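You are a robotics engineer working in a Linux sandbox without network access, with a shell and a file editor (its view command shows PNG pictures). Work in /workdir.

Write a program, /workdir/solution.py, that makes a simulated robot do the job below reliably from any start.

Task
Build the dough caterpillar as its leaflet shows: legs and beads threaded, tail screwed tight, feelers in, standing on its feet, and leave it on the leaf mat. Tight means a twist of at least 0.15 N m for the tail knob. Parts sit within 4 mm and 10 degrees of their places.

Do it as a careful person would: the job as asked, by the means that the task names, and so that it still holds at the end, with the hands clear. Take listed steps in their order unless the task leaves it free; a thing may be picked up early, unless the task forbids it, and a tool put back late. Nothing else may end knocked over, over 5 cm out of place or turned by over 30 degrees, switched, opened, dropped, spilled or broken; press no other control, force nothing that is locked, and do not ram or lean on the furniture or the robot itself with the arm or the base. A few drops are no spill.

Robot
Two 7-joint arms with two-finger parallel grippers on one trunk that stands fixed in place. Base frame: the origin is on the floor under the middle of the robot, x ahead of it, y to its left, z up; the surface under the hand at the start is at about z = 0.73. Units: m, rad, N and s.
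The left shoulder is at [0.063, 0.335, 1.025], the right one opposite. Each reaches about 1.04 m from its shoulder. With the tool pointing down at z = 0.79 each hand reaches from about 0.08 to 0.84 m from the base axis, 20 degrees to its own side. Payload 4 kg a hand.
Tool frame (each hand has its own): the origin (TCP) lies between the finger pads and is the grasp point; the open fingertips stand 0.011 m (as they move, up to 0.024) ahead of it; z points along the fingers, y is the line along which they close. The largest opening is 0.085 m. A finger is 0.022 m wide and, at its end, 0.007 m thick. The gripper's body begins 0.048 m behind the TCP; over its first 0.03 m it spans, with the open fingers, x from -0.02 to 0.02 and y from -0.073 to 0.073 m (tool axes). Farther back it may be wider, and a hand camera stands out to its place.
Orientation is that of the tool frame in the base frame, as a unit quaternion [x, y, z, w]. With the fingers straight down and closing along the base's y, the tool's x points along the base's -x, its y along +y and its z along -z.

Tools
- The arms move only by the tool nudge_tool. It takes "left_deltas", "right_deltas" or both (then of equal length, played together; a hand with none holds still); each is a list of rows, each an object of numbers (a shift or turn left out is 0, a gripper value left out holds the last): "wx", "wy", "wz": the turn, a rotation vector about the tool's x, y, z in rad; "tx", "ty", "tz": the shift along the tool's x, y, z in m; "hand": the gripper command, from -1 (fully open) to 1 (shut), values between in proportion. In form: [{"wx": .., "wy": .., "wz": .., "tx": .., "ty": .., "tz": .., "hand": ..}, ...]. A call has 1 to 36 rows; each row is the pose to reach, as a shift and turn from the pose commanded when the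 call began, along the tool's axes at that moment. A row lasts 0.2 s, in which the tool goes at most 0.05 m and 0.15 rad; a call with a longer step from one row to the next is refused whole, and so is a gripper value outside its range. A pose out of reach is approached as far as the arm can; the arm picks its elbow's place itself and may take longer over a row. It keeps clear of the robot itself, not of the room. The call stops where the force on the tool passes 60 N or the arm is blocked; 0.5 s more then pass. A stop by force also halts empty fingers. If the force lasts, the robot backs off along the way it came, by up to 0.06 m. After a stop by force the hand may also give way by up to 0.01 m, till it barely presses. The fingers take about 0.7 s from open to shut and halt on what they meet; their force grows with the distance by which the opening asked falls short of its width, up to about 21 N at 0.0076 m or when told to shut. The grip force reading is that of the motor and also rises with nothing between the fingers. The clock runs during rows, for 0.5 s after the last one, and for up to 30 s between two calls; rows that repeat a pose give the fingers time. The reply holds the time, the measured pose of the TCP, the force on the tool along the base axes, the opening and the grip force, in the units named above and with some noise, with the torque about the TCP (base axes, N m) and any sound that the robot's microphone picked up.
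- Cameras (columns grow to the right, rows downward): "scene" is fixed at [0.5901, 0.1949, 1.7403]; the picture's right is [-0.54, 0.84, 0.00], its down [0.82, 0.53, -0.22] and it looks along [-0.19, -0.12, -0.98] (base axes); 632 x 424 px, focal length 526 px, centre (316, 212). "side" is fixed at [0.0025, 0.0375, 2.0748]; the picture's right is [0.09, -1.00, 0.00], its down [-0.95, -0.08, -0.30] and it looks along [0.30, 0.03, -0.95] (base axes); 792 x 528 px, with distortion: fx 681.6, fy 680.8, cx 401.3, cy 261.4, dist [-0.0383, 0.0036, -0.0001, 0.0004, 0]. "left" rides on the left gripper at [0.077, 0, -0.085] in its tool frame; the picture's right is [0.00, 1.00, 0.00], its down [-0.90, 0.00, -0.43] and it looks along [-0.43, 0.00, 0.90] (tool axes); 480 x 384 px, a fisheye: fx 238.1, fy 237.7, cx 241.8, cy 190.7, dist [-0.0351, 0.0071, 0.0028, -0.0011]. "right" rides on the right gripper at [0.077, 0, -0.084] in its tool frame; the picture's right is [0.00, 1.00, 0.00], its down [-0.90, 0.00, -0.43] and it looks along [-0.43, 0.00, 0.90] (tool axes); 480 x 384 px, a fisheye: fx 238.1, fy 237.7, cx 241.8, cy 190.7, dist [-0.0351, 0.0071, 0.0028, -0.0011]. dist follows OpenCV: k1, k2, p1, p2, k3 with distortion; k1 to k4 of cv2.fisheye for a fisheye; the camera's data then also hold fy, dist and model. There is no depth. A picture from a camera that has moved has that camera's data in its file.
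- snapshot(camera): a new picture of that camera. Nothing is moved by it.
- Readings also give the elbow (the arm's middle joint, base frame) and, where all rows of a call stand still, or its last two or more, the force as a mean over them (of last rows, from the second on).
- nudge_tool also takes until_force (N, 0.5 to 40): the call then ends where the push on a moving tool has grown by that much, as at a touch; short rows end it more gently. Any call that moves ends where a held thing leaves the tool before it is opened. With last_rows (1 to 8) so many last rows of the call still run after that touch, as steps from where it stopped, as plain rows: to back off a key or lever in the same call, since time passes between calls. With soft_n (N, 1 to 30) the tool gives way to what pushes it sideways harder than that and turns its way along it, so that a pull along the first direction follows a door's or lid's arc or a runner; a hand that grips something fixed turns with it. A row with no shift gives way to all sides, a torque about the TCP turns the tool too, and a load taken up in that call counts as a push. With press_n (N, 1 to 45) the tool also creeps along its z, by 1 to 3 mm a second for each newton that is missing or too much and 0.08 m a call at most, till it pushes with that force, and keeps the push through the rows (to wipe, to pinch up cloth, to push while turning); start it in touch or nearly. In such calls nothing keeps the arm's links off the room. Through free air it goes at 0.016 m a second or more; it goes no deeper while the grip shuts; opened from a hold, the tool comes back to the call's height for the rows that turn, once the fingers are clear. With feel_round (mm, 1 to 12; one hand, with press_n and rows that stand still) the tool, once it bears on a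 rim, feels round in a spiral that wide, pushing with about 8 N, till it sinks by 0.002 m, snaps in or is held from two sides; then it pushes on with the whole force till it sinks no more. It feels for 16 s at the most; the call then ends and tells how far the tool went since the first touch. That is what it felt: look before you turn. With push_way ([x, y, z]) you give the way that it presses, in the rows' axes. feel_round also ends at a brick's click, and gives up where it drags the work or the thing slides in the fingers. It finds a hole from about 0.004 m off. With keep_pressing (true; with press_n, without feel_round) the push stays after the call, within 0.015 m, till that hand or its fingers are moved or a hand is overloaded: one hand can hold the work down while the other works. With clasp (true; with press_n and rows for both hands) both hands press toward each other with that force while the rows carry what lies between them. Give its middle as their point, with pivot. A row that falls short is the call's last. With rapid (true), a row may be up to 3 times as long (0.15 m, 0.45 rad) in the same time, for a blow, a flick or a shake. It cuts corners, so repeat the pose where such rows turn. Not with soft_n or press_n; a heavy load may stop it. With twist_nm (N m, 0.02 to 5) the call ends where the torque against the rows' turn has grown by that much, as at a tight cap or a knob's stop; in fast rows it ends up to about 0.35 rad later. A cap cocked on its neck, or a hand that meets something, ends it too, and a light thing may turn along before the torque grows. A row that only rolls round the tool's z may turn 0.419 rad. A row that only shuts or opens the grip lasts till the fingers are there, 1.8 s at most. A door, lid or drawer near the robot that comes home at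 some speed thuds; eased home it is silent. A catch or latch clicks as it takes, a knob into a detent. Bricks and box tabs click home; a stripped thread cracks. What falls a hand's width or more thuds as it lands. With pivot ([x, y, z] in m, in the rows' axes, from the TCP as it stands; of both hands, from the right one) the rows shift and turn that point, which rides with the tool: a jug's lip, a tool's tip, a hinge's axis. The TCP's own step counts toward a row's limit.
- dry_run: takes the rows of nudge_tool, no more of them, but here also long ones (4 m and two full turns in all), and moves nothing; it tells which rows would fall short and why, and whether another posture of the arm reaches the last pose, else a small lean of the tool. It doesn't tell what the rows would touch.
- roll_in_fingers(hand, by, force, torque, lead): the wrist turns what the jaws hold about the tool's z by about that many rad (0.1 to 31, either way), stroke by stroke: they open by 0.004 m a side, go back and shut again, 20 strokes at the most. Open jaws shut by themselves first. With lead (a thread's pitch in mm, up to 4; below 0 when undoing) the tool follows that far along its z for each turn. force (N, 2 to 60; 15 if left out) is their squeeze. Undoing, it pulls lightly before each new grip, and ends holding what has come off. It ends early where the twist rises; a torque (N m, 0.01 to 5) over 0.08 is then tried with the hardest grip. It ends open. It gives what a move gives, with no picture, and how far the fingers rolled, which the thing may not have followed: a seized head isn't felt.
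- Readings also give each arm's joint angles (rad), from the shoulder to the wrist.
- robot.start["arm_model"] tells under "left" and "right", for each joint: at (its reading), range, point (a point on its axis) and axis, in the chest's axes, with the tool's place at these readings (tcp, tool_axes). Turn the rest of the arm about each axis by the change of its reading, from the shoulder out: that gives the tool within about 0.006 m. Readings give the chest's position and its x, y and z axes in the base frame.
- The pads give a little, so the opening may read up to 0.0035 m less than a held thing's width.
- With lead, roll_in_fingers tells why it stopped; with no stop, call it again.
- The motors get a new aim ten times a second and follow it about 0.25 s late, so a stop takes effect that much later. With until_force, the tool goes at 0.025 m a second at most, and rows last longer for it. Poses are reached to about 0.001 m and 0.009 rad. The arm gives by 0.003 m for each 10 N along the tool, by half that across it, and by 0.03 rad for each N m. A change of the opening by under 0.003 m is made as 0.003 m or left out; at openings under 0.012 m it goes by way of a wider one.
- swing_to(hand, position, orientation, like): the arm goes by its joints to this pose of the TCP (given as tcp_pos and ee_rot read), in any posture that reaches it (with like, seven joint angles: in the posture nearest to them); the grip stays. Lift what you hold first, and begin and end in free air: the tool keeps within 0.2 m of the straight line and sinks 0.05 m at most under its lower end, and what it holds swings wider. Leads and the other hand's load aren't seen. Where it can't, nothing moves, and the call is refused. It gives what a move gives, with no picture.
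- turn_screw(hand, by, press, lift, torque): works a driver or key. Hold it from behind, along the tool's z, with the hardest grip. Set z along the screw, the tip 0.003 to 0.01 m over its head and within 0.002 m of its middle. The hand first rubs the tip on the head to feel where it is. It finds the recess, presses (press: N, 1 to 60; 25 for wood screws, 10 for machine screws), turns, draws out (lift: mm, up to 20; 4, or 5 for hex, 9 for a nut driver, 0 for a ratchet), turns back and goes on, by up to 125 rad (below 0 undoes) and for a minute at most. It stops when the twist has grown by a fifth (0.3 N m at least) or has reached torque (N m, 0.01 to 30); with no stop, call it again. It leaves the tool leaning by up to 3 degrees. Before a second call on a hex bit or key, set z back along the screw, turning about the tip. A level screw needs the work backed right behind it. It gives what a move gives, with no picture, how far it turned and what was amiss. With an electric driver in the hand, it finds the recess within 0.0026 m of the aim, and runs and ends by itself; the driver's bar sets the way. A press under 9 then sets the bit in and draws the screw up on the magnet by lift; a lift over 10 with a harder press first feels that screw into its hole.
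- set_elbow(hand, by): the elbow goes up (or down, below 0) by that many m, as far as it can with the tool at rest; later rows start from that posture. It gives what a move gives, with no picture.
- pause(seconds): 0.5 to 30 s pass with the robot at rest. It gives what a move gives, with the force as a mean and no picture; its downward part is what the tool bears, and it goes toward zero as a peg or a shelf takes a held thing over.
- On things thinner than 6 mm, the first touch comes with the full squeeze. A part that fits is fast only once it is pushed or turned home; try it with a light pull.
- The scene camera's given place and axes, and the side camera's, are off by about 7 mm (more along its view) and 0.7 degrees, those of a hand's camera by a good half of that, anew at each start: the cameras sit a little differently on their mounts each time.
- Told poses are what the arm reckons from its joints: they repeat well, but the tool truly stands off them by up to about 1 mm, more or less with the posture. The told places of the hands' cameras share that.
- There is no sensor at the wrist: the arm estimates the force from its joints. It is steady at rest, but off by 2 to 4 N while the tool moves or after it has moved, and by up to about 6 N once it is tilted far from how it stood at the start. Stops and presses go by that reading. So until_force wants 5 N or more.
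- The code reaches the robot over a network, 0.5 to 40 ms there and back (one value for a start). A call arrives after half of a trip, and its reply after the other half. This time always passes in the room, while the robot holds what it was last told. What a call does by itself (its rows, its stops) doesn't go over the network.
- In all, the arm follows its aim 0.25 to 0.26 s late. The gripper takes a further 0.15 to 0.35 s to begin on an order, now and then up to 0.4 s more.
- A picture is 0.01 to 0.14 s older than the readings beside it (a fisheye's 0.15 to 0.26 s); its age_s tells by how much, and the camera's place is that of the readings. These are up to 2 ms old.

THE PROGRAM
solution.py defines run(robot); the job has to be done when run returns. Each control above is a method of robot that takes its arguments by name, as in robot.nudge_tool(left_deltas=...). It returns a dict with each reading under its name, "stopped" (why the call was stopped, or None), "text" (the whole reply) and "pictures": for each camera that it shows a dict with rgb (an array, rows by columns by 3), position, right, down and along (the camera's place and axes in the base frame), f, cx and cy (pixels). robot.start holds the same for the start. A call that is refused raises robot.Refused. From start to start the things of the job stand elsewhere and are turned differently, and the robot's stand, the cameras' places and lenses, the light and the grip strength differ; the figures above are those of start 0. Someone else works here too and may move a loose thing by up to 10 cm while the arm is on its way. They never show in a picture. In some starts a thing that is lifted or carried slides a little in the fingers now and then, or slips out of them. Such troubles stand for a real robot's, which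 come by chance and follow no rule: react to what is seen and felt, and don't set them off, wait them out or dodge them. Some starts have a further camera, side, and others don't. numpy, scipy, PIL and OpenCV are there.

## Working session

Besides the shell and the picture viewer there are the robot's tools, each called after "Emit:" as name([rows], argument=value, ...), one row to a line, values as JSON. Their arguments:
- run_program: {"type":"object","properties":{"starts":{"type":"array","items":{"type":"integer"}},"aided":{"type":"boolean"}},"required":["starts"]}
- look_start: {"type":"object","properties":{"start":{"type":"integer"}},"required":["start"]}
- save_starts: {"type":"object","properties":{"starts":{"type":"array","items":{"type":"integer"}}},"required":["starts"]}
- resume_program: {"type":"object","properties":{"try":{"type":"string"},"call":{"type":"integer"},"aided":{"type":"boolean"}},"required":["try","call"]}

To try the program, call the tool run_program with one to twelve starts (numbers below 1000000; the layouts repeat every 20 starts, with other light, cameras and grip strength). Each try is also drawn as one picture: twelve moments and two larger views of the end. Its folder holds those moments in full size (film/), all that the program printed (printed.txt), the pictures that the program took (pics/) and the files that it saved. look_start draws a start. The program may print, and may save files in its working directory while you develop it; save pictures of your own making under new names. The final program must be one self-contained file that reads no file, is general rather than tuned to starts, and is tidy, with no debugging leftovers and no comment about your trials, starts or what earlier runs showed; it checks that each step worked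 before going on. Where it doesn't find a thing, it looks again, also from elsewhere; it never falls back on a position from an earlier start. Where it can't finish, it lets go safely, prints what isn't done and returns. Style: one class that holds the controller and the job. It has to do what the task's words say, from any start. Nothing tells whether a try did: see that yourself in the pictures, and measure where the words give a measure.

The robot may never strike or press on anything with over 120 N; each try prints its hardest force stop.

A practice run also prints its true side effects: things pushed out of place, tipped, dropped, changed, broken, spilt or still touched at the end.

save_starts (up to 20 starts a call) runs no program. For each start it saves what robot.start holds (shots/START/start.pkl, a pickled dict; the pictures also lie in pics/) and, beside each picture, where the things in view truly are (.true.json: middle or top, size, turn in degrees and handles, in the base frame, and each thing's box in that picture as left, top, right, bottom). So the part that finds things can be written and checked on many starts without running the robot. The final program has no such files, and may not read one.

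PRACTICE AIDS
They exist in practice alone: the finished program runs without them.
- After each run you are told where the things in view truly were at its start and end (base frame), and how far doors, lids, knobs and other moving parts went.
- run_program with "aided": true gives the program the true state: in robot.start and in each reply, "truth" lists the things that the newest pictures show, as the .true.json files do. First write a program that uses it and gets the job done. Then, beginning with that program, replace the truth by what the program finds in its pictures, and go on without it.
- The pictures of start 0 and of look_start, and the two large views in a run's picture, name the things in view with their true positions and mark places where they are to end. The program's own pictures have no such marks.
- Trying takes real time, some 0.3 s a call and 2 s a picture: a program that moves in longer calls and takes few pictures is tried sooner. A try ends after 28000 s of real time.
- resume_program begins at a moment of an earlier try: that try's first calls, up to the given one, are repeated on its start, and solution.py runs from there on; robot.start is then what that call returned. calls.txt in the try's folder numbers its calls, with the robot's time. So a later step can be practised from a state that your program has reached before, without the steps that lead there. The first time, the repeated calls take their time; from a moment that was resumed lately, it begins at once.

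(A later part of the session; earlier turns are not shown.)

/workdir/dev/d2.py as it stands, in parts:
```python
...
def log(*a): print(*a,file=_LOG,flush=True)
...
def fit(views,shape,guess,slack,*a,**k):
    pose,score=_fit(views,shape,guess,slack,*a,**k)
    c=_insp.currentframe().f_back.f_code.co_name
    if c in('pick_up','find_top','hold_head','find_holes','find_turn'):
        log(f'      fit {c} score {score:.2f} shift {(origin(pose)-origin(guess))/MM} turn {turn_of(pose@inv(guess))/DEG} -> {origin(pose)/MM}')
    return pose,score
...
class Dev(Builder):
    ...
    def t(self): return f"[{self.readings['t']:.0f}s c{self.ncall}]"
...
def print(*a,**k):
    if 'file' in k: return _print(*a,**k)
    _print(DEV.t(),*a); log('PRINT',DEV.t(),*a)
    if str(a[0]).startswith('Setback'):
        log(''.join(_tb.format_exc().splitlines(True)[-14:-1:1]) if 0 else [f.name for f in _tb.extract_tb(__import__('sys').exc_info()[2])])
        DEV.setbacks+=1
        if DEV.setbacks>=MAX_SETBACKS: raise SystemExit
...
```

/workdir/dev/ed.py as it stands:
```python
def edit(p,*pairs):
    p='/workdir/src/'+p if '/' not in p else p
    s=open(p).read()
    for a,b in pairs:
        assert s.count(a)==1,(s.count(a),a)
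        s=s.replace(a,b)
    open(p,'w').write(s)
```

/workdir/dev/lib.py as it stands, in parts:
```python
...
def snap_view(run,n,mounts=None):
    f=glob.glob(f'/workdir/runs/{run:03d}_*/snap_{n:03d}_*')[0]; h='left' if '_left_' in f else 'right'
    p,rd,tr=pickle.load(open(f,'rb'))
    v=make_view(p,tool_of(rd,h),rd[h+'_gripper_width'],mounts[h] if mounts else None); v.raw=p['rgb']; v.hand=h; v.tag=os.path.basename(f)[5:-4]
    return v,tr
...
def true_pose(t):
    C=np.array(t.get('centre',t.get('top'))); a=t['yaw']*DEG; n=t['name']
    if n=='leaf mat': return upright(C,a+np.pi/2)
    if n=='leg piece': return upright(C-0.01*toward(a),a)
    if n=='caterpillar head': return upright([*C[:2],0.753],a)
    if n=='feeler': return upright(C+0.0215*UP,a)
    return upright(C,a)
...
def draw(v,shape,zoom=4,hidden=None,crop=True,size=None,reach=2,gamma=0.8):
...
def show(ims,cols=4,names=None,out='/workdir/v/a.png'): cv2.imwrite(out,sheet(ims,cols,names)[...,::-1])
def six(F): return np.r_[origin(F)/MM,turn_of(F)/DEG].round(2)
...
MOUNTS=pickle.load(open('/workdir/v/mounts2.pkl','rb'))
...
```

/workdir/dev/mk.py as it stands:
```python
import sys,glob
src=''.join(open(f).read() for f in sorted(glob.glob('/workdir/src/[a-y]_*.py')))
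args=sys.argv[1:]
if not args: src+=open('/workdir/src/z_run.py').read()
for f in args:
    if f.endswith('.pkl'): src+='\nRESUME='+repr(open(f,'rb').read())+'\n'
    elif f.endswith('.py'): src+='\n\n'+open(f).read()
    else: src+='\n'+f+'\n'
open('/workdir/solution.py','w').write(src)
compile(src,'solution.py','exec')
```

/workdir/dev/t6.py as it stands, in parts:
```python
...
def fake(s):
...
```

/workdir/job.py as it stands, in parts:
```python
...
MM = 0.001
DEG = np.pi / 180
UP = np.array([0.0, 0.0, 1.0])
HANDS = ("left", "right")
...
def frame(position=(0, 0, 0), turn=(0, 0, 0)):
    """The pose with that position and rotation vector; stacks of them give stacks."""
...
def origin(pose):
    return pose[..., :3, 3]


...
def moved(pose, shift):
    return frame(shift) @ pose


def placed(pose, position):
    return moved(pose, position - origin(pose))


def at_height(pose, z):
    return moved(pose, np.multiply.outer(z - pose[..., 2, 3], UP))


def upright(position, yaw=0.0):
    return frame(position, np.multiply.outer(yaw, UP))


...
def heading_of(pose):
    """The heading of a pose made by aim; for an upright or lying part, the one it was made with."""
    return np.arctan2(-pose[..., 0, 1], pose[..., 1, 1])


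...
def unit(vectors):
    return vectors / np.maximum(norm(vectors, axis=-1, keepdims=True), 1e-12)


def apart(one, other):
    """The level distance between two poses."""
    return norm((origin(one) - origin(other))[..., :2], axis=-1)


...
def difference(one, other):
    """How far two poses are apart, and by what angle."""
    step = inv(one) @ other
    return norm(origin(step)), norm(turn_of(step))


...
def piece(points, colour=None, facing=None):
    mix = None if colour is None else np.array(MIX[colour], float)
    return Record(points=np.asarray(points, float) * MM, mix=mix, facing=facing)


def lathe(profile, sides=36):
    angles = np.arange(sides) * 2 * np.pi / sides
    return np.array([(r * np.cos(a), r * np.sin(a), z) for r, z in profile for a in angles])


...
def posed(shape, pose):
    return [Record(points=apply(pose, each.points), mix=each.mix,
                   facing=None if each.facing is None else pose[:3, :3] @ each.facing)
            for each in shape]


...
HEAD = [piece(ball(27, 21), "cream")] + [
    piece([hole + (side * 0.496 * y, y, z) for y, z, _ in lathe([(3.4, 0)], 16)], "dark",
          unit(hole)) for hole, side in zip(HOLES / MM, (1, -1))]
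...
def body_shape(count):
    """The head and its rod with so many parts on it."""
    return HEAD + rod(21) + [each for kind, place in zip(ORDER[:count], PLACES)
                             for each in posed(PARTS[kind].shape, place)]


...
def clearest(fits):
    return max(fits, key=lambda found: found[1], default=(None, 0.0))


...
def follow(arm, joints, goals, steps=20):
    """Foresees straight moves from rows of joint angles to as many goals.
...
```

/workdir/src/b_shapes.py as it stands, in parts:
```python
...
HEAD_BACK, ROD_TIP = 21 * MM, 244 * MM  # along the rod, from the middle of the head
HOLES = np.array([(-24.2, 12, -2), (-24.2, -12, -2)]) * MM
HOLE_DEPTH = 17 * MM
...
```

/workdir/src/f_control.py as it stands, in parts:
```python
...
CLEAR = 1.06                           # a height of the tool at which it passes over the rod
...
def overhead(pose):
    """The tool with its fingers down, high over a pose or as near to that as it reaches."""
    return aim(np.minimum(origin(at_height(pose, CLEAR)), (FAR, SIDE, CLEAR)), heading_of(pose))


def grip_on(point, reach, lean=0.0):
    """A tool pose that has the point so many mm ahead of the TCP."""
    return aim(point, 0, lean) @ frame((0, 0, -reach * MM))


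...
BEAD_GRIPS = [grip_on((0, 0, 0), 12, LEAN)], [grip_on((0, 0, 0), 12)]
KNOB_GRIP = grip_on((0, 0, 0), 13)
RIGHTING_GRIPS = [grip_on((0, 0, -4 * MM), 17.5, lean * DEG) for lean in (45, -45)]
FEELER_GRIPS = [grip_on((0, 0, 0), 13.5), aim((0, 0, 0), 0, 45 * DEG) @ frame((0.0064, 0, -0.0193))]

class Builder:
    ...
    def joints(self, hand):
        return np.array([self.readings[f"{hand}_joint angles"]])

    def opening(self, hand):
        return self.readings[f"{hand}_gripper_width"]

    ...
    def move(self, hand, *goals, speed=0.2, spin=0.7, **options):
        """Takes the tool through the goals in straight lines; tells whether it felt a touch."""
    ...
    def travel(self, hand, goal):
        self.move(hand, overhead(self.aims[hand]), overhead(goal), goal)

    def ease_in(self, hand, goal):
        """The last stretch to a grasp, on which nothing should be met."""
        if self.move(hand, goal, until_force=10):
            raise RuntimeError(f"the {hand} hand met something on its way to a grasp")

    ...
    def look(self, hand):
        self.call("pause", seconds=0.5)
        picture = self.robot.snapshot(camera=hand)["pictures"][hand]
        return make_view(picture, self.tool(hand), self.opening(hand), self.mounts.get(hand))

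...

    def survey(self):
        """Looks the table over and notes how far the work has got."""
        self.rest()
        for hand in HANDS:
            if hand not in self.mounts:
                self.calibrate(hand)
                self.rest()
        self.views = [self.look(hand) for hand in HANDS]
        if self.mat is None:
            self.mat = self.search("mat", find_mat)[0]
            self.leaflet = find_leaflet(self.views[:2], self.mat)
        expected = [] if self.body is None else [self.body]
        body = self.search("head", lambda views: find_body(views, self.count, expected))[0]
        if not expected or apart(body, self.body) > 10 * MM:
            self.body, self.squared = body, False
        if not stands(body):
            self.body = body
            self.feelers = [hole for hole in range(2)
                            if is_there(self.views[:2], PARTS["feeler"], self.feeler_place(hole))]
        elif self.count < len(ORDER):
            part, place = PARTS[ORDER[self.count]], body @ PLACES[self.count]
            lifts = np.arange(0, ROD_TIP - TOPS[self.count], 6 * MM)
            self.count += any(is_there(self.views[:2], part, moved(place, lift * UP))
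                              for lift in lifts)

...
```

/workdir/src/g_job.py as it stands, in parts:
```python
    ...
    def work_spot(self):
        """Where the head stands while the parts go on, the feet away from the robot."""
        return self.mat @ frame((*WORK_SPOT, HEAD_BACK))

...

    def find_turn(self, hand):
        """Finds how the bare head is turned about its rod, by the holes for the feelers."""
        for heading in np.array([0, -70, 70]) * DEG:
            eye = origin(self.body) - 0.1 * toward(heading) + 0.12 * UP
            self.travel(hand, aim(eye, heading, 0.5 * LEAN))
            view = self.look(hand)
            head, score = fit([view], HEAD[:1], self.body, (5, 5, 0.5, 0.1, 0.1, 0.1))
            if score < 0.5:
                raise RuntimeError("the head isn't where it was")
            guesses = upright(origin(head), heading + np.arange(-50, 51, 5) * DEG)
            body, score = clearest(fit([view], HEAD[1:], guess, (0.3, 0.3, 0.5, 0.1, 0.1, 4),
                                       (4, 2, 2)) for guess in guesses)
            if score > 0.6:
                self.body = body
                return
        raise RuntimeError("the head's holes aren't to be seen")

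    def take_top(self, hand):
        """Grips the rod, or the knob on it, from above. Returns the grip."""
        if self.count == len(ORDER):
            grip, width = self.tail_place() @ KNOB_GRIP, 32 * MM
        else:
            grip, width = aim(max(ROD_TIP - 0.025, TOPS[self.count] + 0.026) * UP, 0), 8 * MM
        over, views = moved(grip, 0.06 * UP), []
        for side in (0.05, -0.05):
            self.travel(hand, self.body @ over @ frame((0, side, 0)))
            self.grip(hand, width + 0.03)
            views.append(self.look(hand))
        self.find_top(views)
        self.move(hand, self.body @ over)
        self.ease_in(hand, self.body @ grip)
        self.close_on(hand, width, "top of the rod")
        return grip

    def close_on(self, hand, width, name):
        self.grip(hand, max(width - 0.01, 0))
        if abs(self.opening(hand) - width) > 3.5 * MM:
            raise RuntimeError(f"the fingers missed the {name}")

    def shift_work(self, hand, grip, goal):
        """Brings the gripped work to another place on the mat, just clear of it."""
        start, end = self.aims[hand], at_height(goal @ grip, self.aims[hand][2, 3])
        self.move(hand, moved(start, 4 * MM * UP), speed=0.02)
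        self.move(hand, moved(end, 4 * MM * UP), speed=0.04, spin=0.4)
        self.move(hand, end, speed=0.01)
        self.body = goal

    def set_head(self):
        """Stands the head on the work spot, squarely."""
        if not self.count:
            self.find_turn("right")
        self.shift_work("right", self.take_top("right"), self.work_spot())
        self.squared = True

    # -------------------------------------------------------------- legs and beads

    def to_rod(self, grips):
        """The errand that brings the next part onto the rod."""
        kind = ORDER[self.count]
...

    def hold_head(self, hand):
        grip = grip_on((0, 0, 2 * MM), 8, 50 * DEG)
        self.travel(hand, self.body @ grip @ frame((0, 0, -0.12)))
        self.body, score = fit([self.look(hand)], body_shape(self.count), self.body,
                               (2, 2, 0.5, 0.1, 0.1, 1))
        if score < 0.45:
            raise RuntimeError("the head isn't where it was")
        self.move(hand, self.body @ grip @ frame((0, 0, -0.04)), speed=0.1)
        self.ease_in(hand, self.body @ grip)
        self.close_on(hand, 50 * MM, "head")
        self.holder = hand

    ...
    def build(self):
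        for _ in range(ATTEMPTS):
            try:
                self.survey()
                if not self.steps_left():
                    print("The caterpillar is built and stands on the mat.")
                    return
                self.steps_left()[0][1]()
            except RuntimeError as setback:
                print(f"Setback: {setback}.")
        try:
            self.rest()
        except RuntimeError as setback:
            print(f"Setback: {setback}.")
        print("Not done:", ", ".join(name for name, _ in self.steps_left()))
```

View /workdir/v/a.png

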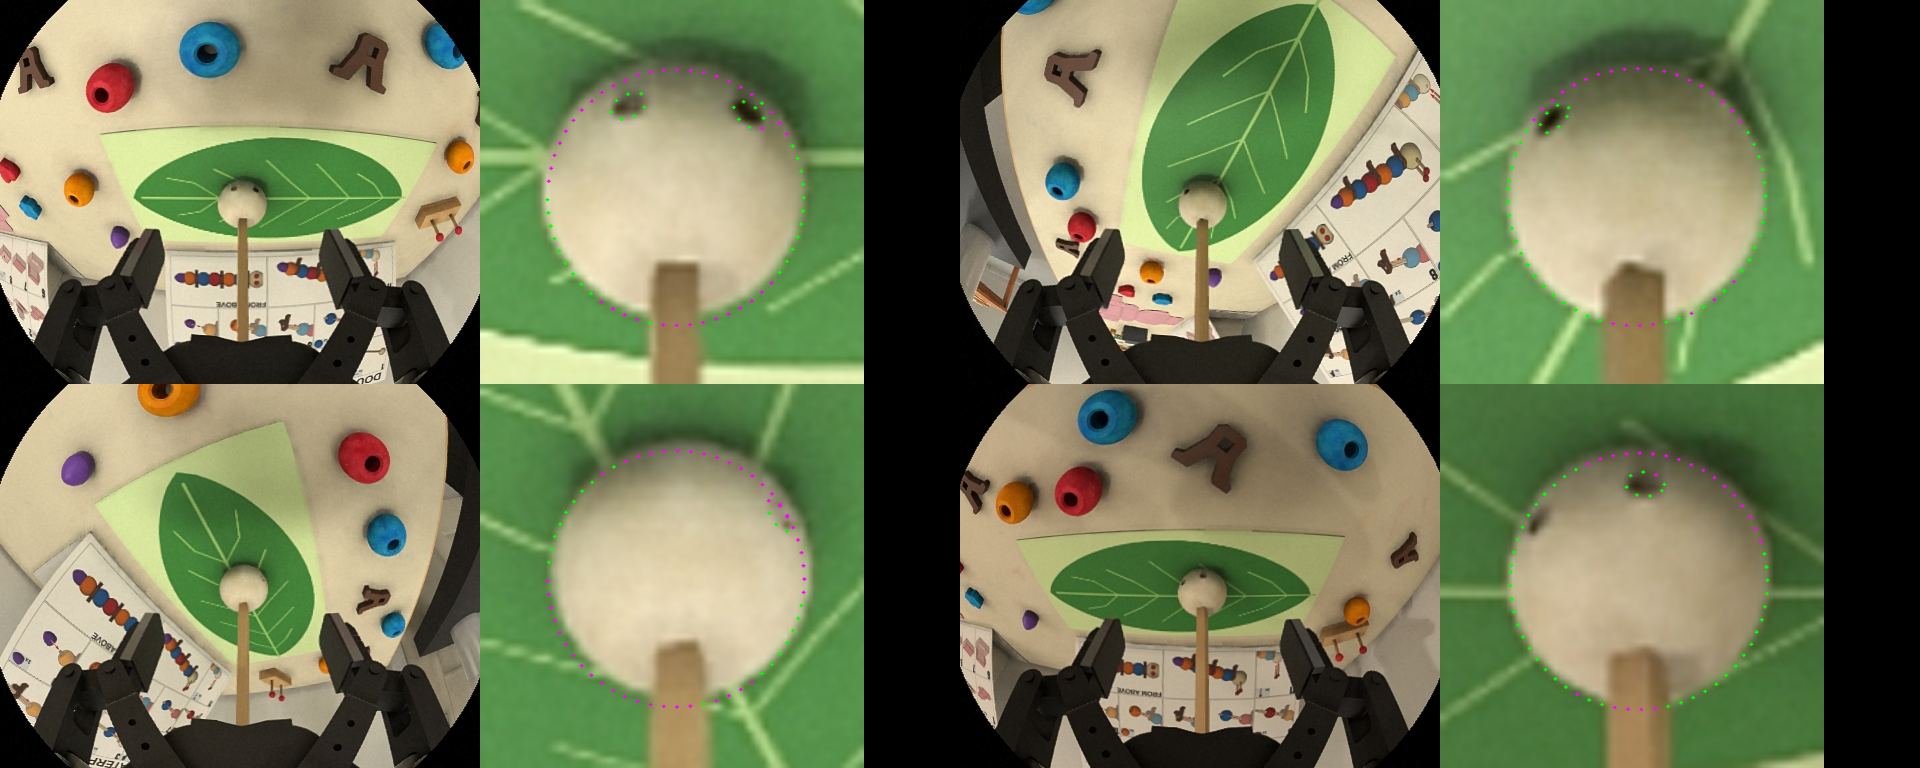

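```bash
cd /workdir && cat > /tmp/e.py <<'EOF'
exec(open('/workdir/dev/ed.py').read())
s=open('/workdir/src/g_job.py').read()
a=s.index('    def find_turn(self, hand):'); b=s.index('    def take_top(self, hand):')
s=s[:a]+'''    def face_head(self, hand):
        """Brings a hand low in front of the head and corrects the head's place. Returns the view."""
        self.travel(hand, placed(self.work_spot(), origin(self.body)) @ HEAD_GRIP
                    @ frame((0, 0, -0.11)))
        view = self.look(hand)
        self.body, score = fit([view], body_shape(self.count), self.body, (1, 3, 0.5, 0.1, 0.1, 0.1))
        if score < 0.45:
            raise RuntimeError("the head isn't where it was")
        return view

    def find_turn(self, hand):
        """Finds how the head is turned about its rod; holes that don't show face elsewhere."""
        view = self.face_head(hand)
        guesses = upright(origin(self.body), np.arange(-50, 51, 5) * DEG)
        body, score = clearest(fit([view], HEAD[1:], guess, (0.1, 0.1, 0.7, 0.1, 0.1, 4), (4, 2, 2))
                               for guess in guesses)
        self.body = upright(origin(self.body), heading_of(body) if score > 0.6 else np.pi / 2)

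'''+s[b:]
a=s.index('    def set_head(self):'); b=s.index('    # -------------------------------------------------------------- legs and beads')
s=s[:a]+'''    def set_head(self):
        """Brings the head to the work spot, or turns it there, until it is seen to stand right."""
        spot = self.work_spot()
        hand = "left" if (inv(spot) @ self.body)[1, 3] > 0.04 else "right"
        if apart(self.body, spot) < 0.01:
            self.find_turn(hand)
            self.squared = difference(self.body, spot)[1] < 5 * DEG
        if not self.squared:
            self.shift_work(hand, self.take_top(hand), spot)

'''+s[b:]
a=s.index('    def hold_head(self, hand):'); b=s.index('        self.close_on(hand, 50 * MM, "head")')
s=s[:a]+'''    def hold_head(self, hand):
        self.face_head(hand)
        self.move(hand, self.body @ HEAD_GRIP @ frame((0, 0, -0.04)), speed=0.1)
        self.ease_in(hand, self.body @ HEAD_GRIP)
'''+s[b:]
open('/workdir/src/g_job.py','w').write(s)
edit('g_job.py',('''        over, views = moved(grip, 0.06 * UP), []
''','''        grip = upright((0, 0, 0), -np.pi / 2 * (hand == "left")) @ grip
        over, views = moved(grip, 0.06 * UP), []
'''),
('''        if abs(self.opening(hand) - width) > 3.5 * MM:''','''        if not -3 * MM < self.opening(hand) - width < 5 * MM:'''),
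('''            except RuntimeError as setback:
                print(f"Setback: {setback}.")
        try:''','''            except RuntimeError as setback:
                print(f"Setback: {setback}.")
                self.squared = False
        try:'''))
edit('f_control.py',('KNOB_GRIP = grip_on((0, 0, 0), 13)\n','KNOB_GRIP = grip_on((0, 0, 0), 13)\nHEAD_GRIP = grip_on((0, 0, 2 * MM), 8, 50 * DEG)\n'))
edit('/workdir/dev/d2.py',("'hold_head','find_holes','find_turn'","'face_head','find_holes'"),
("    def survey(self):","    def find_turn(self,hand):\n        super().find_turn(hand); log('      turn',round(heading_of(self.body)/DEG,1),[(t['centre'],t['yaw']) for t in self.truth or [] if 'head' in t['name']])\n    def survey(self):"))
EOF
python3 /tmp/e.py; python3 dev/mk.py dev/d2.py; ls runs/012_start0/snap* | head -8; cat > /tmp/t.py <<'EOF'
exec(open('dev/t6.py').read().split("if __name__")[0])
ims=[]
for n in (2,3):
    v,tr=snap_view(12,n,MOUNTS[0]); t=[t for t in tr if 'head' in t['name']][0]; P=true_pose(t)
    B,sc=fit([v],body_shape(8),moved(P,(0.001,0.002,0)),(1,3,.5,.1,.1,.1)); print(v.tag,six(P),six(B),sc)
    fs=[fit([v],HEAD[1:],g,(0.1,0.1,0.7,0.1,0.1,4),(4,2,2)) for g in upright(origin(B),np.arange(-50,51,5)*DEG)]
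    print([(round(heading_of(p)/DEG,1),round(s,2)) for p,s in fs])
    ims+=[v.raw,draw(v,posed(HEAD,clearest(fs)[0]),size=384)]
show(ims,4)
b,tr=fake(0); W=b.work_spot()
for h in HANDS:
    G=W@HEAD_GRIP; q=b.joints(h)
    for g in (overhead(G@frame((0,0,-.11))),G@frame((0,0,-.11)),G,at_height(G,CLEAR),overhead(G),b.aims[h]):
        m=follow(b.arms[h],q,g[None]); q=m.joints; print(h,m.strain.round(2),m.swing.round(1),q.round(1))
EOF
python3 /tmp/t.py
```

```text
runs/012_start0/snap_000_right_knobpre.pkl
runs/012_start0/snap_001_right_knobheld.pkl
runs/012_start0/snap_002_left_side.pkl
runs/012_start0/snap_003_left_headnear.pkl
runs/012_start0/snap_004_left_headpre.pkl
runs/012_start0/snap_005_left_headheld.pkl
runs/012_start0/snap_006_right_beside.pkl
runs/012_start0/snap_007_right_over.pkl
002_left_side [501.   0. 753.   0.   0.   0.] [501.4   -0.94 752.85  -0.01  -0.     0.  ] 0.3631068780014801
[(np.float64(-50.0), 0.0), (np.float64(-45.0), 0.0), (np.float64(-40.0), 0.0), (np.float64(-35.0), 0.0), (np.float64(-30.0), np.float64(0.01)), (np.float64(-25.1), np.float64(0.03)), (np.float64(-19.9), np.float64(0.04)), (np.float64(-14.8), np.float64(0.03)), (np.float64(-3.6), np.float64(0.54)), (np.float64(-2.5), np.float64(0.59)), (np.float64(-0.1), np.float64(0.62)), (np.float64(0.6), np.float64(0.59)), (np.float64(7.3), np.float64(0.14)), (np.float64(15.3), np.float64(0.03)), (np.float64(19.9), np.float64(0.02)), (np.float64(25.1), np.float64(0.03)), (np.float64(30.0), 0.0), (np.float64(35.0), 0.0), (np.float64(40.0), 0.0), (np.float64(45.0), 0.0), (np.float64(50.0), 0.0)]
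003_left_headnear [501.   0. 753.   0.   0.   0.] [501.36  -1.06 753.7    0.01  -0.01   0.  ] 0.3755347525627575
[(np.float64(-53.1), np.float64(0.98)), (np.float64(-45.6), np.float64(0.13)), (np.float64(-40.8), np.float64(0.03)), (np.float64(-35.4), np.float64(0.03)), (np.float64(-28.3), np.float64(0.08)), (np.float64(-25.3), np.float64(0.04)), (np.float64(-19.0), np.float64(0.06)), (np.float64(-15.5), np.float64(0.05)), (np.float64(-3.6), np.float64(0.63)), (np.float64(-3.3), np.float64(0.64)), (np.float64(-0.7), np.float64(0.64)), (np.float64(-0.4), np.float64(0.63)), (np.float64(8.8), np.float64(0.05)), (np.float64(14.9), np.float64(0.02)), (np.float64(20.2), np.float64(0.04)), (np.float64(24.8), np.float64(0.06)), (np.float64(33.5), np.float64(0.23)), (np.float64(35.0), np.float64(0.06)), (np.float64(41.8), np.float64(0.15)), (np.float64(49.1), np.float64(0.95)), (np.float64(49.4), np.float64(0.95))]
left [0.] [-4.7] [[ 0.4  0.3 -0.3  1.5  0.1  1.4  2.5]]
left [0.89] [0.] [[ 1.1  0.7 -0.1  2.5  2.   1.  -0.1]]
left [0.86] [0.] [[ 0.9  0.9 -0.   2.3  2.3  1.  -0.1]]
left [0.33] [0.] [[1.  0.1 0.1 2.1 1.2 0.7 1.4]]
left [0.18] [0.] [[ 0.6  0.4  0.1  1.3 -0.   1.4  2.7]]
left [0.] [4.7] [[ 0.8  0.4  1.2  1.4 -0.3  1.6 -1.2]]
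right [0.] [4.7] [[ 0.6  0.7 -0.6  1.   0.3  1.6  2. ]]
right [0.] [0.] [[ 1.3  0.8 -0.1  1.9  1.4  0.9  0.6]]
right [0.] [-0.] [[1.2 1.  0.  1.8 1.6 0.8 0.5]]
right [0.] [-0.] [[ 1.1  0.5 -0.1  1.6  1.1  1.   1.4]]
right [0.] [-0.] [[ 0.7  0.8 -0.4  0.7  0.3  1.7  2.2]]
right [0.] [-4.7] [[ 0.7  0.3  0.5  1.3 -0.2  1.6 -1.8]]
```

View /workdir/v/a.png

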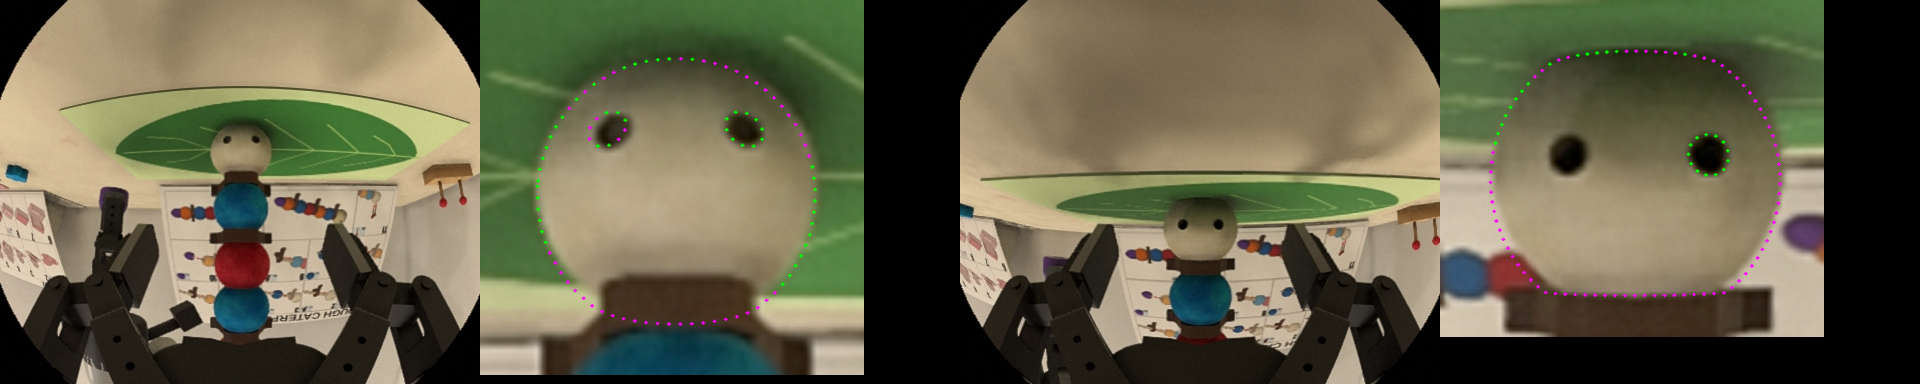

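```bash
cd /workdir && ls runs/018_start0/snap* | sed 's/.*snap_//' | tr '\n' ' '; cat > /tmp/t.py <<'EOF'
exec(open('dev/t6.py').read().split("if __name__")[0])
def holes(y,z,r=3.4):
    x=-np.sqrt(27**2-y*y-z*z)+0.2; H=np.array([(x,y,z),(x,-y,z)])
    return [piece([h+(side*y/-x*a,a,b) for a,b,_ in lathe([(r,0)],16)],'dark',unit(h)) for h,side in zip(H,(1,-1))]
vs=[snap_view(12,n,MOUNTS[0]) for n in (2,3,4)]
for y in (11,11.25,11.5,11.75,12):
    out=[]
    for v,tr in vs:
        P=true_pose([t for t in tr if 'head' in t['name']][0])
        p,s=fit([v],holes(y,-2),P,(0.1,2,2,0.1,0.1,0.1),(4,2,2,2)); out.append((six(p)[1:3],round(s,2)))
    print(y,out)
b,tr=fake(0); W=b.work_spot(); h='left'
for hd in (0,10,20,30):
  for back in (0.08,0.11):
    G=W@upright((0,0,0),hd*DEG)@HEAD_GRIP; q=b.joints(h); o=[]
    for g in (overhead(G@frame((0,0,-back))),G@frame((0,0,-back)),G,at_height(G,CLEAR),overhead(G),b.aims[h]):
        m=follow(b.arms[h],q,g[None]); q=m.joints; o.append(m.strain[0])
        if len(o)==3: qq=q[0].round(1); el=m.bones[0,-1].round(2).tolist()
    print(hd,back,np.round(o,2),qq,el)
EOF
python3 /tmp/t.py
```

```text
000_left_hover.pkl 001_left_pre.pkl 002_left_grip.pkl 003_left_lift.pkl 004_left_over.pkl 005_left_near.pkl 006_left_probe.pkl 007_left_push.pkl 008_left_push.pkl 009_left_push.pkl 010_left_push.pkl 011_left_push.pkl 012_left_push.pkl 013_left_push.pkl 014_left_push.pkl 015_left_after.pkl 016_left_hover.pkl 017_left_pre.pkl 018_left_grip.pkl 019_left_lift.pkl 020_left_over.pkl 021_left_near.pkl 022_left_probe.pkl 023_left_push.pkl 024_left_push.pkl 025_left_push.pkl 026_left_push.pkl 027_left_push.pkl 028_left_push.pkl 029_left_push.pkl 030_left_push.pkl 11 [(array([ -0.38, 753.95]), np.float64(0.87)), (array([ -0.28, 753.88]), np.float64(0.86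)), (array([  0.19, 753.78]), np.float64(0.69))]
11.25 [(array([ -0.36, 754.02]), np.float64(0.97)), (array([ -0.26, 753.89]), np.float64(0.97)), (array([ -0.06, 753.83]), np.float64(0.96))]
11.5 [(array([ -0.31, 754.07]), np.float64(0.94)), (array([ -0.21, 753.91]), np.float64(0.94)), (array([ -0.06, 753.82]), np.float64(0.92))]
11.75 [(array([ -0.18, 754.07]), np.float64(0.85)), (array([ -0.09, 753.88]), np.float64(0.79)), (array([ -0.4 , 753.78]), np.float64(0.64))]
12 [(array([  0.08, 754.03]), np.float64(0.73)), (array([  0.35, 753.85]), np.float64(0.64)), (array([ -0.65, 753.79]), np.float64(0.57))]
0 0.08 [0.   0.76 0.73 0.33 0.23 0.  ] [ 0.9  0.9  0.   2.3  2.3  1.  -0.2] [[0.28, 0.06, 1.27], [0.25, 0.09, 1.06], [0.25, 0.1, 0.96]]
0 0.11 [0.   0.89 0.86 0.33 0.18 0.  ] [ 0.9  0.9 -0.   2.3  2.3  1.  -0.1] [[0.28, 0.07, 1.27], [0.26, 0.09, 1.06], [0.25, 0.1, 0.96]]
10 0.08 [0.   0.14 0.12 0.   0.   0.  ] [ 1.   0.9  0.1  2.2  2.   0.8 -0.1] [[0.24, 0.04, 1.27], [0.24, 0.05, 1.06], [0.25, 0.06, 0.96]]
10 0.11 [0.   0.2  0.18 0.   0.   0.  ] [ 1.   0.9  0.1  2.2  2.   0.8 -0.1] [[0.25, 0.05, 1.27], [0.25, 0.05, 1.06], [0.25, 0.06, 0.96]]
20 0.08 [0. 0. 0. 0. 0. 0.] [1.1 0.9 0.2 2.1 1.7 0.7 0.1] [[0.21, 0.03, 1.27], [0.24, 0.02, 1.06], [0.26, 0.02, 0.96]]
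20 0.11 [0. 0. 0. 0. 0. 0.] [1.1 0.9 0.1 2.1 1.7 0.8 0.1] [[0.22, 0.03, 1.27], [0.25, 0.02, 1.06], [0.26, 0.02, 0.96]]
30 0.08 [0. 0. 0. 0. 0. 0.] [1.1 1.  0.2 2.  1.4 0.8 0.3] [[0.21, 0.02, 1.26], [0.26, -0.01, 1.06], [0.28, -0.02, 0.96]]
30 0.11 [0. 0. 0. 0. 0. 0.] [1.1 1.  0.1 2.  1.4 0.8 0.3] [[0.22, 0.02, 1.26], [0.26, -0.01, 1.06], [0.28, -0.02, 0.96]]
```

```bash
cd /workdir && cat > /tmp/e.py <<'EOF'
exec(open('/workdir/dev/ed.py').read())
edit('b_shapes.py',('[(-24.2, 12, -2), (-24.2, -12, -2)]','[(-24.3, 11.35, -1.2), (-24.3, -11.35, -1.2)]'),('0.496','0.467'))
edit('f_control.py',('HEAD_GRIP = grip_on((0, 0, 2 * MM), 8, 50 * DEG)\n','''HEAD_GRIPS = {hand: upright((0, 0, 0), heading * DEG) @ grip_on((0, 0, 2 * MM), 8, 50 * DEG)
              for hand, heading in zip(HANDS, (15, 0))}
'''))
edit('g_job.py',('''origin(self.body)) @ HEAD_GRIP
''','''origin(self.body)) @ HEAD_GRIPS[hand]
'''),('np.arange(-50, 51, 5) * DEG','np.arange(-35, 36, 5) * DEG'),
('''heading_of(body) if score > 0.6 else np.pi / 2)''','''heading_of(body) if score > 0.65 else 65 * DEG)'''),
('''        self.move(hand, self.body @ HEAD_GRIP @ frame((0, 0, -0.04)), speed=0.1)
        self.ease_in(hand, self.body @ HEAD_GRIP)
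''','''        grasp = placed(self.work_spot(), origin(self.body)) @ HEAD_GRIPS[hand]
        self.move(hand, grasp @ frame((0, 0, -0.04)), speed=0.1)
        self.ease_in(hand, grasp)
'''))
EOF
python3 /tmp/e.py; python3 dev/mk.py dev/d2.py
```

```text
(no output)
```

Emit:
run_program(starts=[0,1,4], aided=true)

```text
start 0: the program ran to its end; ended at 767 s after 396 calls; force stops 0; side effects: none; picture: runs/021_start0/film.png
truly, at the start (base frame, m): leaf mat top [0.535, 0.04, 0.732], turned -90.0 degrees; caterpillar head middle [0.524, -0.005, 0.864], turned -6.0 degrees; leg piece middle [0.357, 0.102, 0.735], turned -11.0 degrees; dough bead middle [0.356, -0.029, 0.748], turned 95.0 degrees; dough bead middle [0.44, 0.284, 0.748], turned 97.0 degrees; leg piece middle [0.337, -0.226, 0.735], turned -5.0 degrees; dough bead middle [0.379, -0.119, 0.748], turned 86.0 degrees; dough bead middle [0.315, 0.179, 0.748], turned 64.0 degrees; leg piece middle [0.366, 0.314, 0.735], turned -172.0 degrees; dough bead middle [0.504, -0.218, 0.748], turned 91.0 degrees; feeler middle [0.559, 0.361, 0.765], turned 104.0 degrees; feeler middle [0.571, 0.314, 0.765], turned 104.0 degrees; tail knob middle [0.619, -0.203, 0.747], turned -69.0 degrees; feeler block middle [0.565, 0.338, 0.741], turned -76.0 degrees; door lever middle [0.088, 0.522, 1.021], turned to -0.0 degrees (shut 0.0, open 40.0); dough caterpillar leaflet middle [0.756, 0.077, 0.863], turned -89.0 degrees
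truly, at the end (base frame, m): leaf mat top [0.535, 0.04, 0.732], turned -90.0 degrees; caterpillar head middle [0.491, 0.102, 0.864], turned -1.0 degrees; leg piece middle [0.501, 0.102, 0.779], turned -1.0 degrees; dough bead middle [0.491, 0.102, 0.802], turned 97.0 degrees; dough bead middle [0.491, 0.102, 0.838], turned -168.0 degrees; leg piece middle [0.5, 0.102, 0.861], turned 0.0 degrees; dough bead middle [0.49, 0.102, 0.884], turned 117.0 degrees; dough bead middle [0.315, 0.179, 0.748], turned 64.0 degrees; leg piece middle [0.366, 0.314, 0.735], turned -172.0 degrees; dough bead middle [0.504, -0.218, 0.748], turned 91.0 degrees; feeler middle [0.559, 0.361, 0.765], turned 104.0 degrees; feeler middle [0.571, 0.314, 0.765], turned 104.0 degrees; tail knob middle [0.619, -0.203, 0.747], turned -69.0 degrees; feeler block middle [0.565, 0.338, 0.741], turned -76.0 degrees; heart middle [0.467, -0.383, 0.739], turned -80.0 degrees; door lever middle [0.088, 0.522, 1.021], turned to -0.0 degrees (shut 0.0, open 40.0)
truly, parts that move: door lever turns from 0 (shut) to 40 (open) degrees: -0 at the start, -0 to -0 on the way, -0 at the end; gift box left inner wall turns from 90 (shut) to 0 (open) degrees: 0 at the start, 0 to 0 on the way, 0 at the end
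[564s c300] Setback: no head is to be seen.
[632s c332] Setback: no head is to be seen.
[700s c364] Setback: no head is to be seen.
[767s c396] Setback: no head is to be seen.
given up

start 1: the program ran to its end; ended at 2271 s after 1052 calls; force stops 0; side effects: grub head broken; picture: runs/021_start1/film.png
truly, at the start (base frame, m): leaf mat top [0.535, 0.04, 0.732], turned -90.0 degrees; caterpillar head middle [0.506, 0.079, 0.864], turned 24.0 degrees; leg piece middle [0.355, 0.091, 0.735], turned -37.0 degrees; dough bead middle [0.316, 0.009, 0.748], turned 88.0 degrees; dough bead middle [0.558, 0.318, 0.748], turned 84.0 degrees; leg piece middle [0.346, -0.2, 0.735], turned 35.0 degrees; dough bead middle [0.377, -0.03, 0.748], turned 90.0 degrees; dough bead middle [0.331, 0.192, 0.748], turned 122.0 degrees; leg piece middle [0.451, 0.362, 0.735], turned 134.0 degrees; dough bead middle [0.376, -0.115, 0.748], turned 100.0 degrees; feeler middle [0.624, 0.357, 0.765], turned 108.0 degrees; feeler middle [0.638, 0.312, 0.765], turned 108.0 degrees; tail knob middle [0.605, -0.236, 0.747], turned -98.0 degrees; door lever middle [0.089, 0.522, 1.021], turned to -0.0 degrees (shut 0.0, open 40.0); feeler block middle [0.631, 0.334, 0.741], turned -72.0 degrees
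truly, at the end (base frame, m): leaf mat top [0.535, 0.04, 0.732], turned -90.0 degrees; caterpillar head middle [0.485, 0.101, 0.864], turned 90.0 degrees; leg piece middle [0.355, 0.091, 0.735], turned -37.0 degrees; dough bead middle [0.316, 0.009, 0.748], turned 88.0 degrees; dough bead middle [0.558, 0.318, 0.748], turned 84.0 degrees; leg piece middle [0.346, -0.2, 0.735], turned 35.0 degrees; dough bead middle [0.377, -0.03, 0.748], turned 90.0 degrees; dough bead middle [0.331, 0.192, 0.748], turned 122.0 degrees; leg piece middle [0.451, 0.362, 0.735], turned 134.0 degrees; dough bead middle [0.376, -0.115, 0.748], turned 100.0 degrees; feeler middle [0.624, 0.357, 0.765], turned 108.0 degrees; feeler middle [0.638, 0.312, 0.765], turned 108.0 degrees; tail knob middle [0.605, -0.236, 0.747], turned -98.0 degrees; feeler block middle [0.631, 0.334, 0.741], turned -72.0 degrees; heart middle [0.467, -0.383, 0.739], turned -80.0 degrees; door lever middle [0.089, 0.522, 1.021], turned to -0.0 degrees (shut 0.0, open 40.0)
truly, parts that move: door lever turns from 0 (shut) to 40 (open) degrees: -0 at the start, -0 to -0 on the way, -0 at the end
[2271s c1052] Not done: setting up the head, threading the legs and beads, screwing the tail tight, standing it on its feet on the mat, putting in the feelers

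start 4: the program ran to its end; ended at 2201 s after 1017 calls; force stops 0; side effects: grub head broken; picture: runs/021_start4/film.png
truly, at the start (base frame, m): leaf mat top [0.535, 0.04, 0.732], turned -90.0 degrees; caterpillar head middle [0.561, 0.043, 0.864], turned 21.0 degrees; leg piece middle [0.339, 0.095, 0.735], turned -24.0 degrees; dough bead middle [0.372, -0.008, 0.748], turned 96.0 degrees; dough bead middle [0.489, 0.296, 0.748], turned 128.0 degrees; leg piece middle [0.392, -0.221, 0.735], turned 44.0 degrees; dough bead middle [0.306, -0.021, 0.748], turned 83.0 degrees; dough bead middle [0.334, 0.174, 0.748], turned 92.0 degrees; leg piece middle [0.375, 0.336, 0.735], turned 165.0 degrees; dough bead middle [0.47, -0.227, 0.748], turned 90.0 degrees; feeler middle [0.624, 0.34, 0.765], turned 88.0 degrees; feeler middle [0.622, 0.292, 0.765], turned 88.0 degrees; tail knob middle [0.569, -0.213, 0.747], turned -55.0 degrees; feeler block middle [0.623, 0.316, 0.741], turned -92.0 degrees; dough caterpillar leaflet middle [0.757, -0.057, 0.863], turned -94.0 degrees; heart middle [0.467, -0.383, 0.739], turned -80.0 degrees
truly, at the end (base frame, m): leaf mat top [0.535, 0.04, 0.732], turned -90.0 degrees; caterpillar head middle [0.489, 0.097, 0.864], turned -90.0 degrees; leg piece middle [0.339, 0.095, 0.735], turned -24.0 degrees; dough bead middle [0.372, -0.008, 0.748], turned 96.0 degrees; dough bead middle [0.489, 0.296, 0.748], turned 128.0 degrees; leg piece middle [0.392, -0.221, 0.735], turned 44.0 degrees; dough bead middle [0.306, -0.021, 0.748], turned 83.0 degrees; dough bead middle [0.334, 0.174, 0.748], turned 92.0 degrees; leg piece middle [0.375, 0.336, 0.735], turned 165.0 degrees; dough bead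 middle [0.47, -0.227, 0.748], turned 90.0 degrees; feeler middle [0.624, 0.34, 0.765], turned 88.0 degrees; feeler middle [0.622, 0.292, 0.765], turned 88.0 degrees; tail knob middle [0.569, -0.213, 0.747], turned -55.0 degrees; feeler block middle [0.623, 0.316, 0.741], turned -92.0 degrees; dough caterpillar leaflet middle [0.757, -0.057, 0.863], turned -94.0 degrees; heart middle [0.467, -0.383, 0.739], turned -80.0 degrees
truly, parts that move: door lever turns from 0 (shut) to 40 (open) degrees: -0 at the start, -0 to -0 on the way, -0 at the end
[31s c19] Setback: the right hand fell short.
[52s c30] Setback: the right hand fell short.
[2200s c1017] Not done: setting up the head, threading the legs and beads, screwing the tail tight, standing it on its feet on the mat, putting in the feelers
```

```bash
cd /workdir && head -75 runs/021_start1/log.txt | cut -c1-230; echo ......; grep -h "turn \[*[-0-9.]* \[(" runs/021_start1/log.txt | head -40 | cut -c1-80 | tr '\n' ';'; echo; head -30 runs/021_start4/log.txt | cut -c1-230
```

```text
    look 0 [18s c11] left calibrate<survey
    look 1 [19s c13] right calibrate<survey
    look 2 [20s c15] left survey<survey
    look 3 [21s c17] right survey<survey
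SURVEY [21s c17] 00:28:18 count 0 body [505.5   79.59 752.82] 0.0 squared False tight False feelers [] mat [535.   40.6  -0.1] leaflet 0.052 next ['setting up the head']
    look 4 [33s c22] right take_top<set_head
    look 5 [37s c26] right take_top<set_head
      fit find_top score 0.69 shift [ 1.06 -0.37  0.26] turn [-0.03  0.08  0.01] -> [506.52  79.21 997.08]
      grip [42s c29] right close_on 0 -> 0.0077 25.6
    look 6 [58s c39] left survey<survey
    look 7 [59s c41] right survey<survey
SURVEY [59s c41] 00:28:52 count 0 body [490.17 100.66 753.  ] -0.1 squared False tight False feelers [] mat [535.   40.6  -0.1] leaflet 0.052 next ['setting up the head']
    look 8 [71s c45] right face_head<find_turn
      fit face_head score 0.51 shift [-0.14  0.17 -0.16] turn [-0.03 -0.    0.  ] -> [490.03 100.83 752.84]
      turn 65.0 [([0.488, 0.101, 0.864], 0.0)]
    look 9 [83s c50] right take_top<set_head
    look 10 [87s c54] right take_top<set_head
      fit find_top score 0.68 shift [-2.23  0.58  0.01] turn [-0.03  0.18  0.01] -> [487.8  101.41 996.85]
      grip [92s c57] right close_on 0 -> 0.0077 26.2
      off [108s c61] shift_work<set_head right [-0.4 -0.1 -4.3  0.1 -0.  -0. ] q [ 0.57  0.85 -0.58  0.89  0.42  1.5   2.13]
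    look 11 [122s c68] left survey<survey
    look 12 [123s c70] right survey<survey
SURVEY [123s c70] 00:30:01 count 0 body [490.17 100.66 753.  ] -0.1 squared False tight False feelers [] mat [535.   40.6  -0.1] leaflet 0.052 next ['setting up the head']
      off [129s c71] travel<face_head right [ 0.1  0.1  1.6  0.1 -0.2 -0.3] q [ 0.55  0.45 -0.27  1.25  0.12  1.46  0.4 ]
    look 13 [135s c74] right face_head<find_turn
      fit face_head score 0.50 shift [-0.36 -0.66 -0.26] turn [ 0.  0. -0.] -> [489.82 100.   752.74]
      turn 65.0 [([0.487, 0.1, 0.864], -90.0)]
    look 14 [148s c79] right take_top<set_head
    look 15 [151s c83] right take_top<set_head
      fit find_top score 0.57 shift [-2.76  0.51  0.05] turn [ 0.07 -0.03 -0.01] -> [487.05 100.51 996.78]
      grip [156s c86] right close_on 0 -> 0.0071 25.6
    look 16 [185s c97] left survey<survey
    look 17 [186s c99] right survey<survey
SURVEY [186s c99] 00:31:04 count 0 body [490.17 100.66 753.  ] -0.1 squared False tight False feelers [] mat [535.   40.6  -0.1] leaflet 0.052 next ['setting up the head']
    look 18 [198s c103] right face_head<find_turn
      fit face_head score 0.52 shift [0.8  0.93 0.34] turn [0.01 0.   0.  ] -> [490.97 101.59 753.34]
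      turn 65.0 [([0.491, 0.101, 0.864], 180.0)]
    look 19 [211s c108] right take_top<set_head
    look 20 [214s c112] right take_top<set_head
      fit find_top score 0.57 shift [0.28 0.01 0.36] turn [-0.05 -0.06 -0.01] -> [491.25 101.6  997.7 ]
      grip [219s c115] right close_on 0 -> 0.0071 25.3
    look 21 [248s c126] left survey<survey
    look 22 [249s c128] right survey<survey
SURVEY [249s c128] 00:32:13 count 0 body [490.17 100.66 753.  ] -0.1 squared False tight False feelers [] mat [535.   40.6  -0.1] leaflet 0.052 next ['setting up the head']
    look 23 [261s c132] right face_head<find_turn
      fit face_head score 0.53 shift [0.28 0.9  0.07] turn [-0.  0. -0.] -> [490.45 101.57 753.07]
      turn 65.0 [([0.49, 0.101, 0.864], 89.0)]
    look 24 [274s c137] right take_top<set_head
    look 25 [277s c141] right take_top<set_head
      fit find_top score 0.59 shift [-1.15  0.15  0.11] turn [-0.03  0.08 -0.  ] -> [489.3  101.72 997.18]
      grip [282s c144] right close_on 0 -> 0.0071 25.7
    look 26 [311s c155] left survey<survey
    look 27 [312s c157] right survey<survey
SURVEY [312s c157] 00:33:39 count 0 body [490.17 100.66 753.  ] -0.1 squared False tight False feelers [] mat [535.   40.6  -0.1] leaflet 0.052 next ['setting up the head']
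    look 28 [324s c161] right face_head<find_turn
      fit face_head score 0.54 shift [ 0.62 -0.32  0.27] turn [-0.03  0.    0.  ] -> [490.79 100.34 753.27]
      turn 65.0 [([0.491, 0.1, 0.864], -1.0)]
    look 29 [336s c166] right take_top<set_head
    look 30 [340s c170] right take_top<set_head
      fit find_top score 0.59 shift [-0.4  -0.11  0.32] turn [-0.05  0.06 -0.01] -> [490.39 100.23 997.58]
      grip [345s c173] right close_on 0 -> 0.0071 25.9
    look 31 [374s c184] left survey<survey
    look 32 [375s c186] right survey<survey
SURVEY [375s c186] 00:35:13 count 0 body [490.17 100.66 753.  ] -0.1 squared False tight False feelers [] mat [535.   40.6  -0.1] leaflet 0.052 next ['setting up the head']
    look 33 [387s c190] right face_head<find_turn
      fit face_head score 0.51 shift [0.67 1.21 0.27] turn [-0.02  0.    0.  ] -> [490.84 101.87 753.27]
      turn 65.0 [([0.491, 0.101, 0.864], -91.0)]
    look 34 [399s c195] right take_top<set_head
    look 35 [403s c199] right take_top<set_head
      fit find_top score 0.58 shift [-0.38 -0.21  0.52] turn [-0.04  0.05 -0.01] -> [490.46 101.66 997.79]
      grip [408s c202] right close_on 0 -> 0.0071 25.3
    look 36 [437s c213] left survey<survey
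    look 37 [438s c215] right survey<survey
SURVEY [438s c215] 00:37:18 count 0 body [490.17 100.66 753.  ] -0.1 squared False tight False feelers [] mat [535.   40.6  -0.1] leaflet 0.052 next ['setting up the head']
    look 38 [450s c219] right face_head<find_turn
......
      turn 65.0 [([0.488, 0.101, 0.864], 0.0)];      turn 65.0 [([0.487, 0.1, 0.864], -90.0)];      turn 65.0 [([0.491, 0.101, 0.864], 180.0)];      turn 65.0 [([0.49, 0.101, 0.864], 89.0)];      turn 65.0 [([0.491, 0.1, 0.864], -1.0)];      turn 65.0 [([0.491, 0.101, 0.864], -91.0)];      turn 65.0 [([0.49, 0.101, 0.864], 180.0)];      turn 65.0 [([0.491, 0.1, 0.864], 90.0)];      turn 65.0 [([0.491, 0.101, 0.864], 0.0)];      turn 65.0 [([0.49, 0.101, 0.864], -91.0)];      turn 65.0 [([0.493, 0.101, 0.864], 179.0)];      turn 65.0 [([0.491, 0.101, 0.864], 90.0)];      turn 65.0 [([0.49, 0.101, 0.864], 0.0)];      turn 65.0 [([0.491, 0.101, 0.864], -90.0)];      turn 65.0 [([0.49, 0.101, 0.864], 180.0)];      turn 65.0 [([0.492, 0.102, 0.864], 90.0)];      turn 65.0 [([0.492, 0.101, 0.864], -1.0)];      turn 65.0 [([0.492, 0.101, 0.864], -91.0)];      turn 65.0 [([0.491, 0.101, 0.864], 180.0)];      turn 65.0 [([0.49, 0.1, 0.864], 90.0)];      turn 65.0 [([0.492, 0.1, 0.864], 0.0)];      turn 65.0 [([0.492, 0.102, 0.864], -91.0)];      turn 65.0 [([0.49, 0.101, 0.864], 180.0)];      turn 65.0 [([0.489, 0.101, 0.864], 89.0)];      turn 65.0 [([0.491, 0.101, 0.864], -1.0)];      turn 65.0 [([0.49, 0.101, 0.864], -90.0)];      turn 65.0 [([0.49, 0.101, 0.864], 179.0)];      turn 65.0 [([0.493, 0.101, 0.864], 89.0)];      turn 65.0 [([0.49, 0.101, 0.864], 0.0)];      turn 65.0 [([0.491, 0.101, 0.864], -91.0)];      turn 65.0 [([0.49, 0.101, 0.864], 180.0)];      turn 65.0 [([0.491, 0.1, 0.864], 90.0)];      turn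 65.0 [([0.492, 0.101, 0.864], 0.0)];      turn 65.0 [([0.488, 0.101, 0.864], -90.0)];      turn 65.0 [([0.491, 0.101, 0.864], 180.0)];
    look 0 [18s c11] left calibrate<survey
    look 1 [20s c13] right calibrate<survey
    look 2 [21s c15] left survey<survey
    look 3 [22s c17] right survey<survey
SURVEY [22s c17] 00:28:19 count 0 body [560.77  41.5  752.83] 0.0 squared False tight False feelers [] mat [534.6  38.    0.5] leaflet -0.058 next ['setting up the head']
PRINT [31s c19] Setback: the right hand fell short.
['build', 'set_head', 'take_top', 'travel', 'move', 'play', 'play']
    look 4 [42s c26] left survey<survey
    look 5 [43s c28] right survey<survey
SURVEY [43s c28] 00:28:37 count 0 body [560.77  41.5  752.83] 0.0 squared False tight False feelers [] mat [534.6  38.    0.5] leaflet -0.058 next ['setting up the head']
PRINT [52s c30] Setback: the right hand fell short.
['build', 'set_head', 'take_top', 'travel', 'move', 'play', 'play']
    look 6 [64s c37] left survey<survey
    look 7 [65s c39] right survey<survey
SURVEY [65s c39] 00:28:55 count 0 body [560.77  41.5  752.83] 0.0 squared False tight False feelers [] mat [534.6  38.    0.5] leaflet -0.058 next ['setting up the head']
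    look 8 [81s c44] right take_top<set_head
    look 9 [89s c48] right take_top<set_head
      fit find_top score 0.67 shift [0.49 0.88 0.4 ] turn [0.04 0.06 0.  ] -> [561.31  42.41 997.23]
      grip [94s c51] right close_on 0 -> 0.0075 25.9
      [115s c60] swing_to go_to_lookout<rest right [0.4701, -0.1699, 1.1103] F [1.2, 0.9, -0.3] w 0.0853 []
    look 10 [116s c62] left survey<survey
    look 11 [117s c64] right survey<survey
SURVEY [117s c64] 00:29:47 count 0 body [489.07  97.63 753.  ] 0.5 squared False tight False feelers [] mat [534.6  38.    0.5] leaflet -0.058 next ['setting up the head']
    look 12 [129s c68] right face_head<find_turn
      fit face_head score 0.56 shift [-0.06  0.03 -0.14] turn [-0.02 -0.    0.  ] -> [489.02  97.67 752.86]
      turn 65.0 [([0.488, 0.097, 0.864], 0.0)]
      off [139s c70] travel<take_top right [-0.  -0.5 -1.5  0.2 -0.3 -0.1] q [ 1.09  0.74  0.56  0.88 -0.36  1.6  -2.67]
    look 13 [142s c73] right take_top<set_head
    look 14 [145s c77] right take_top<set_head
      fit find_top score 0.64 shift [-1.79  0.12  0.51] turn [0.02 0.03 0.01] -> [487.23  97.79 997.38]
```

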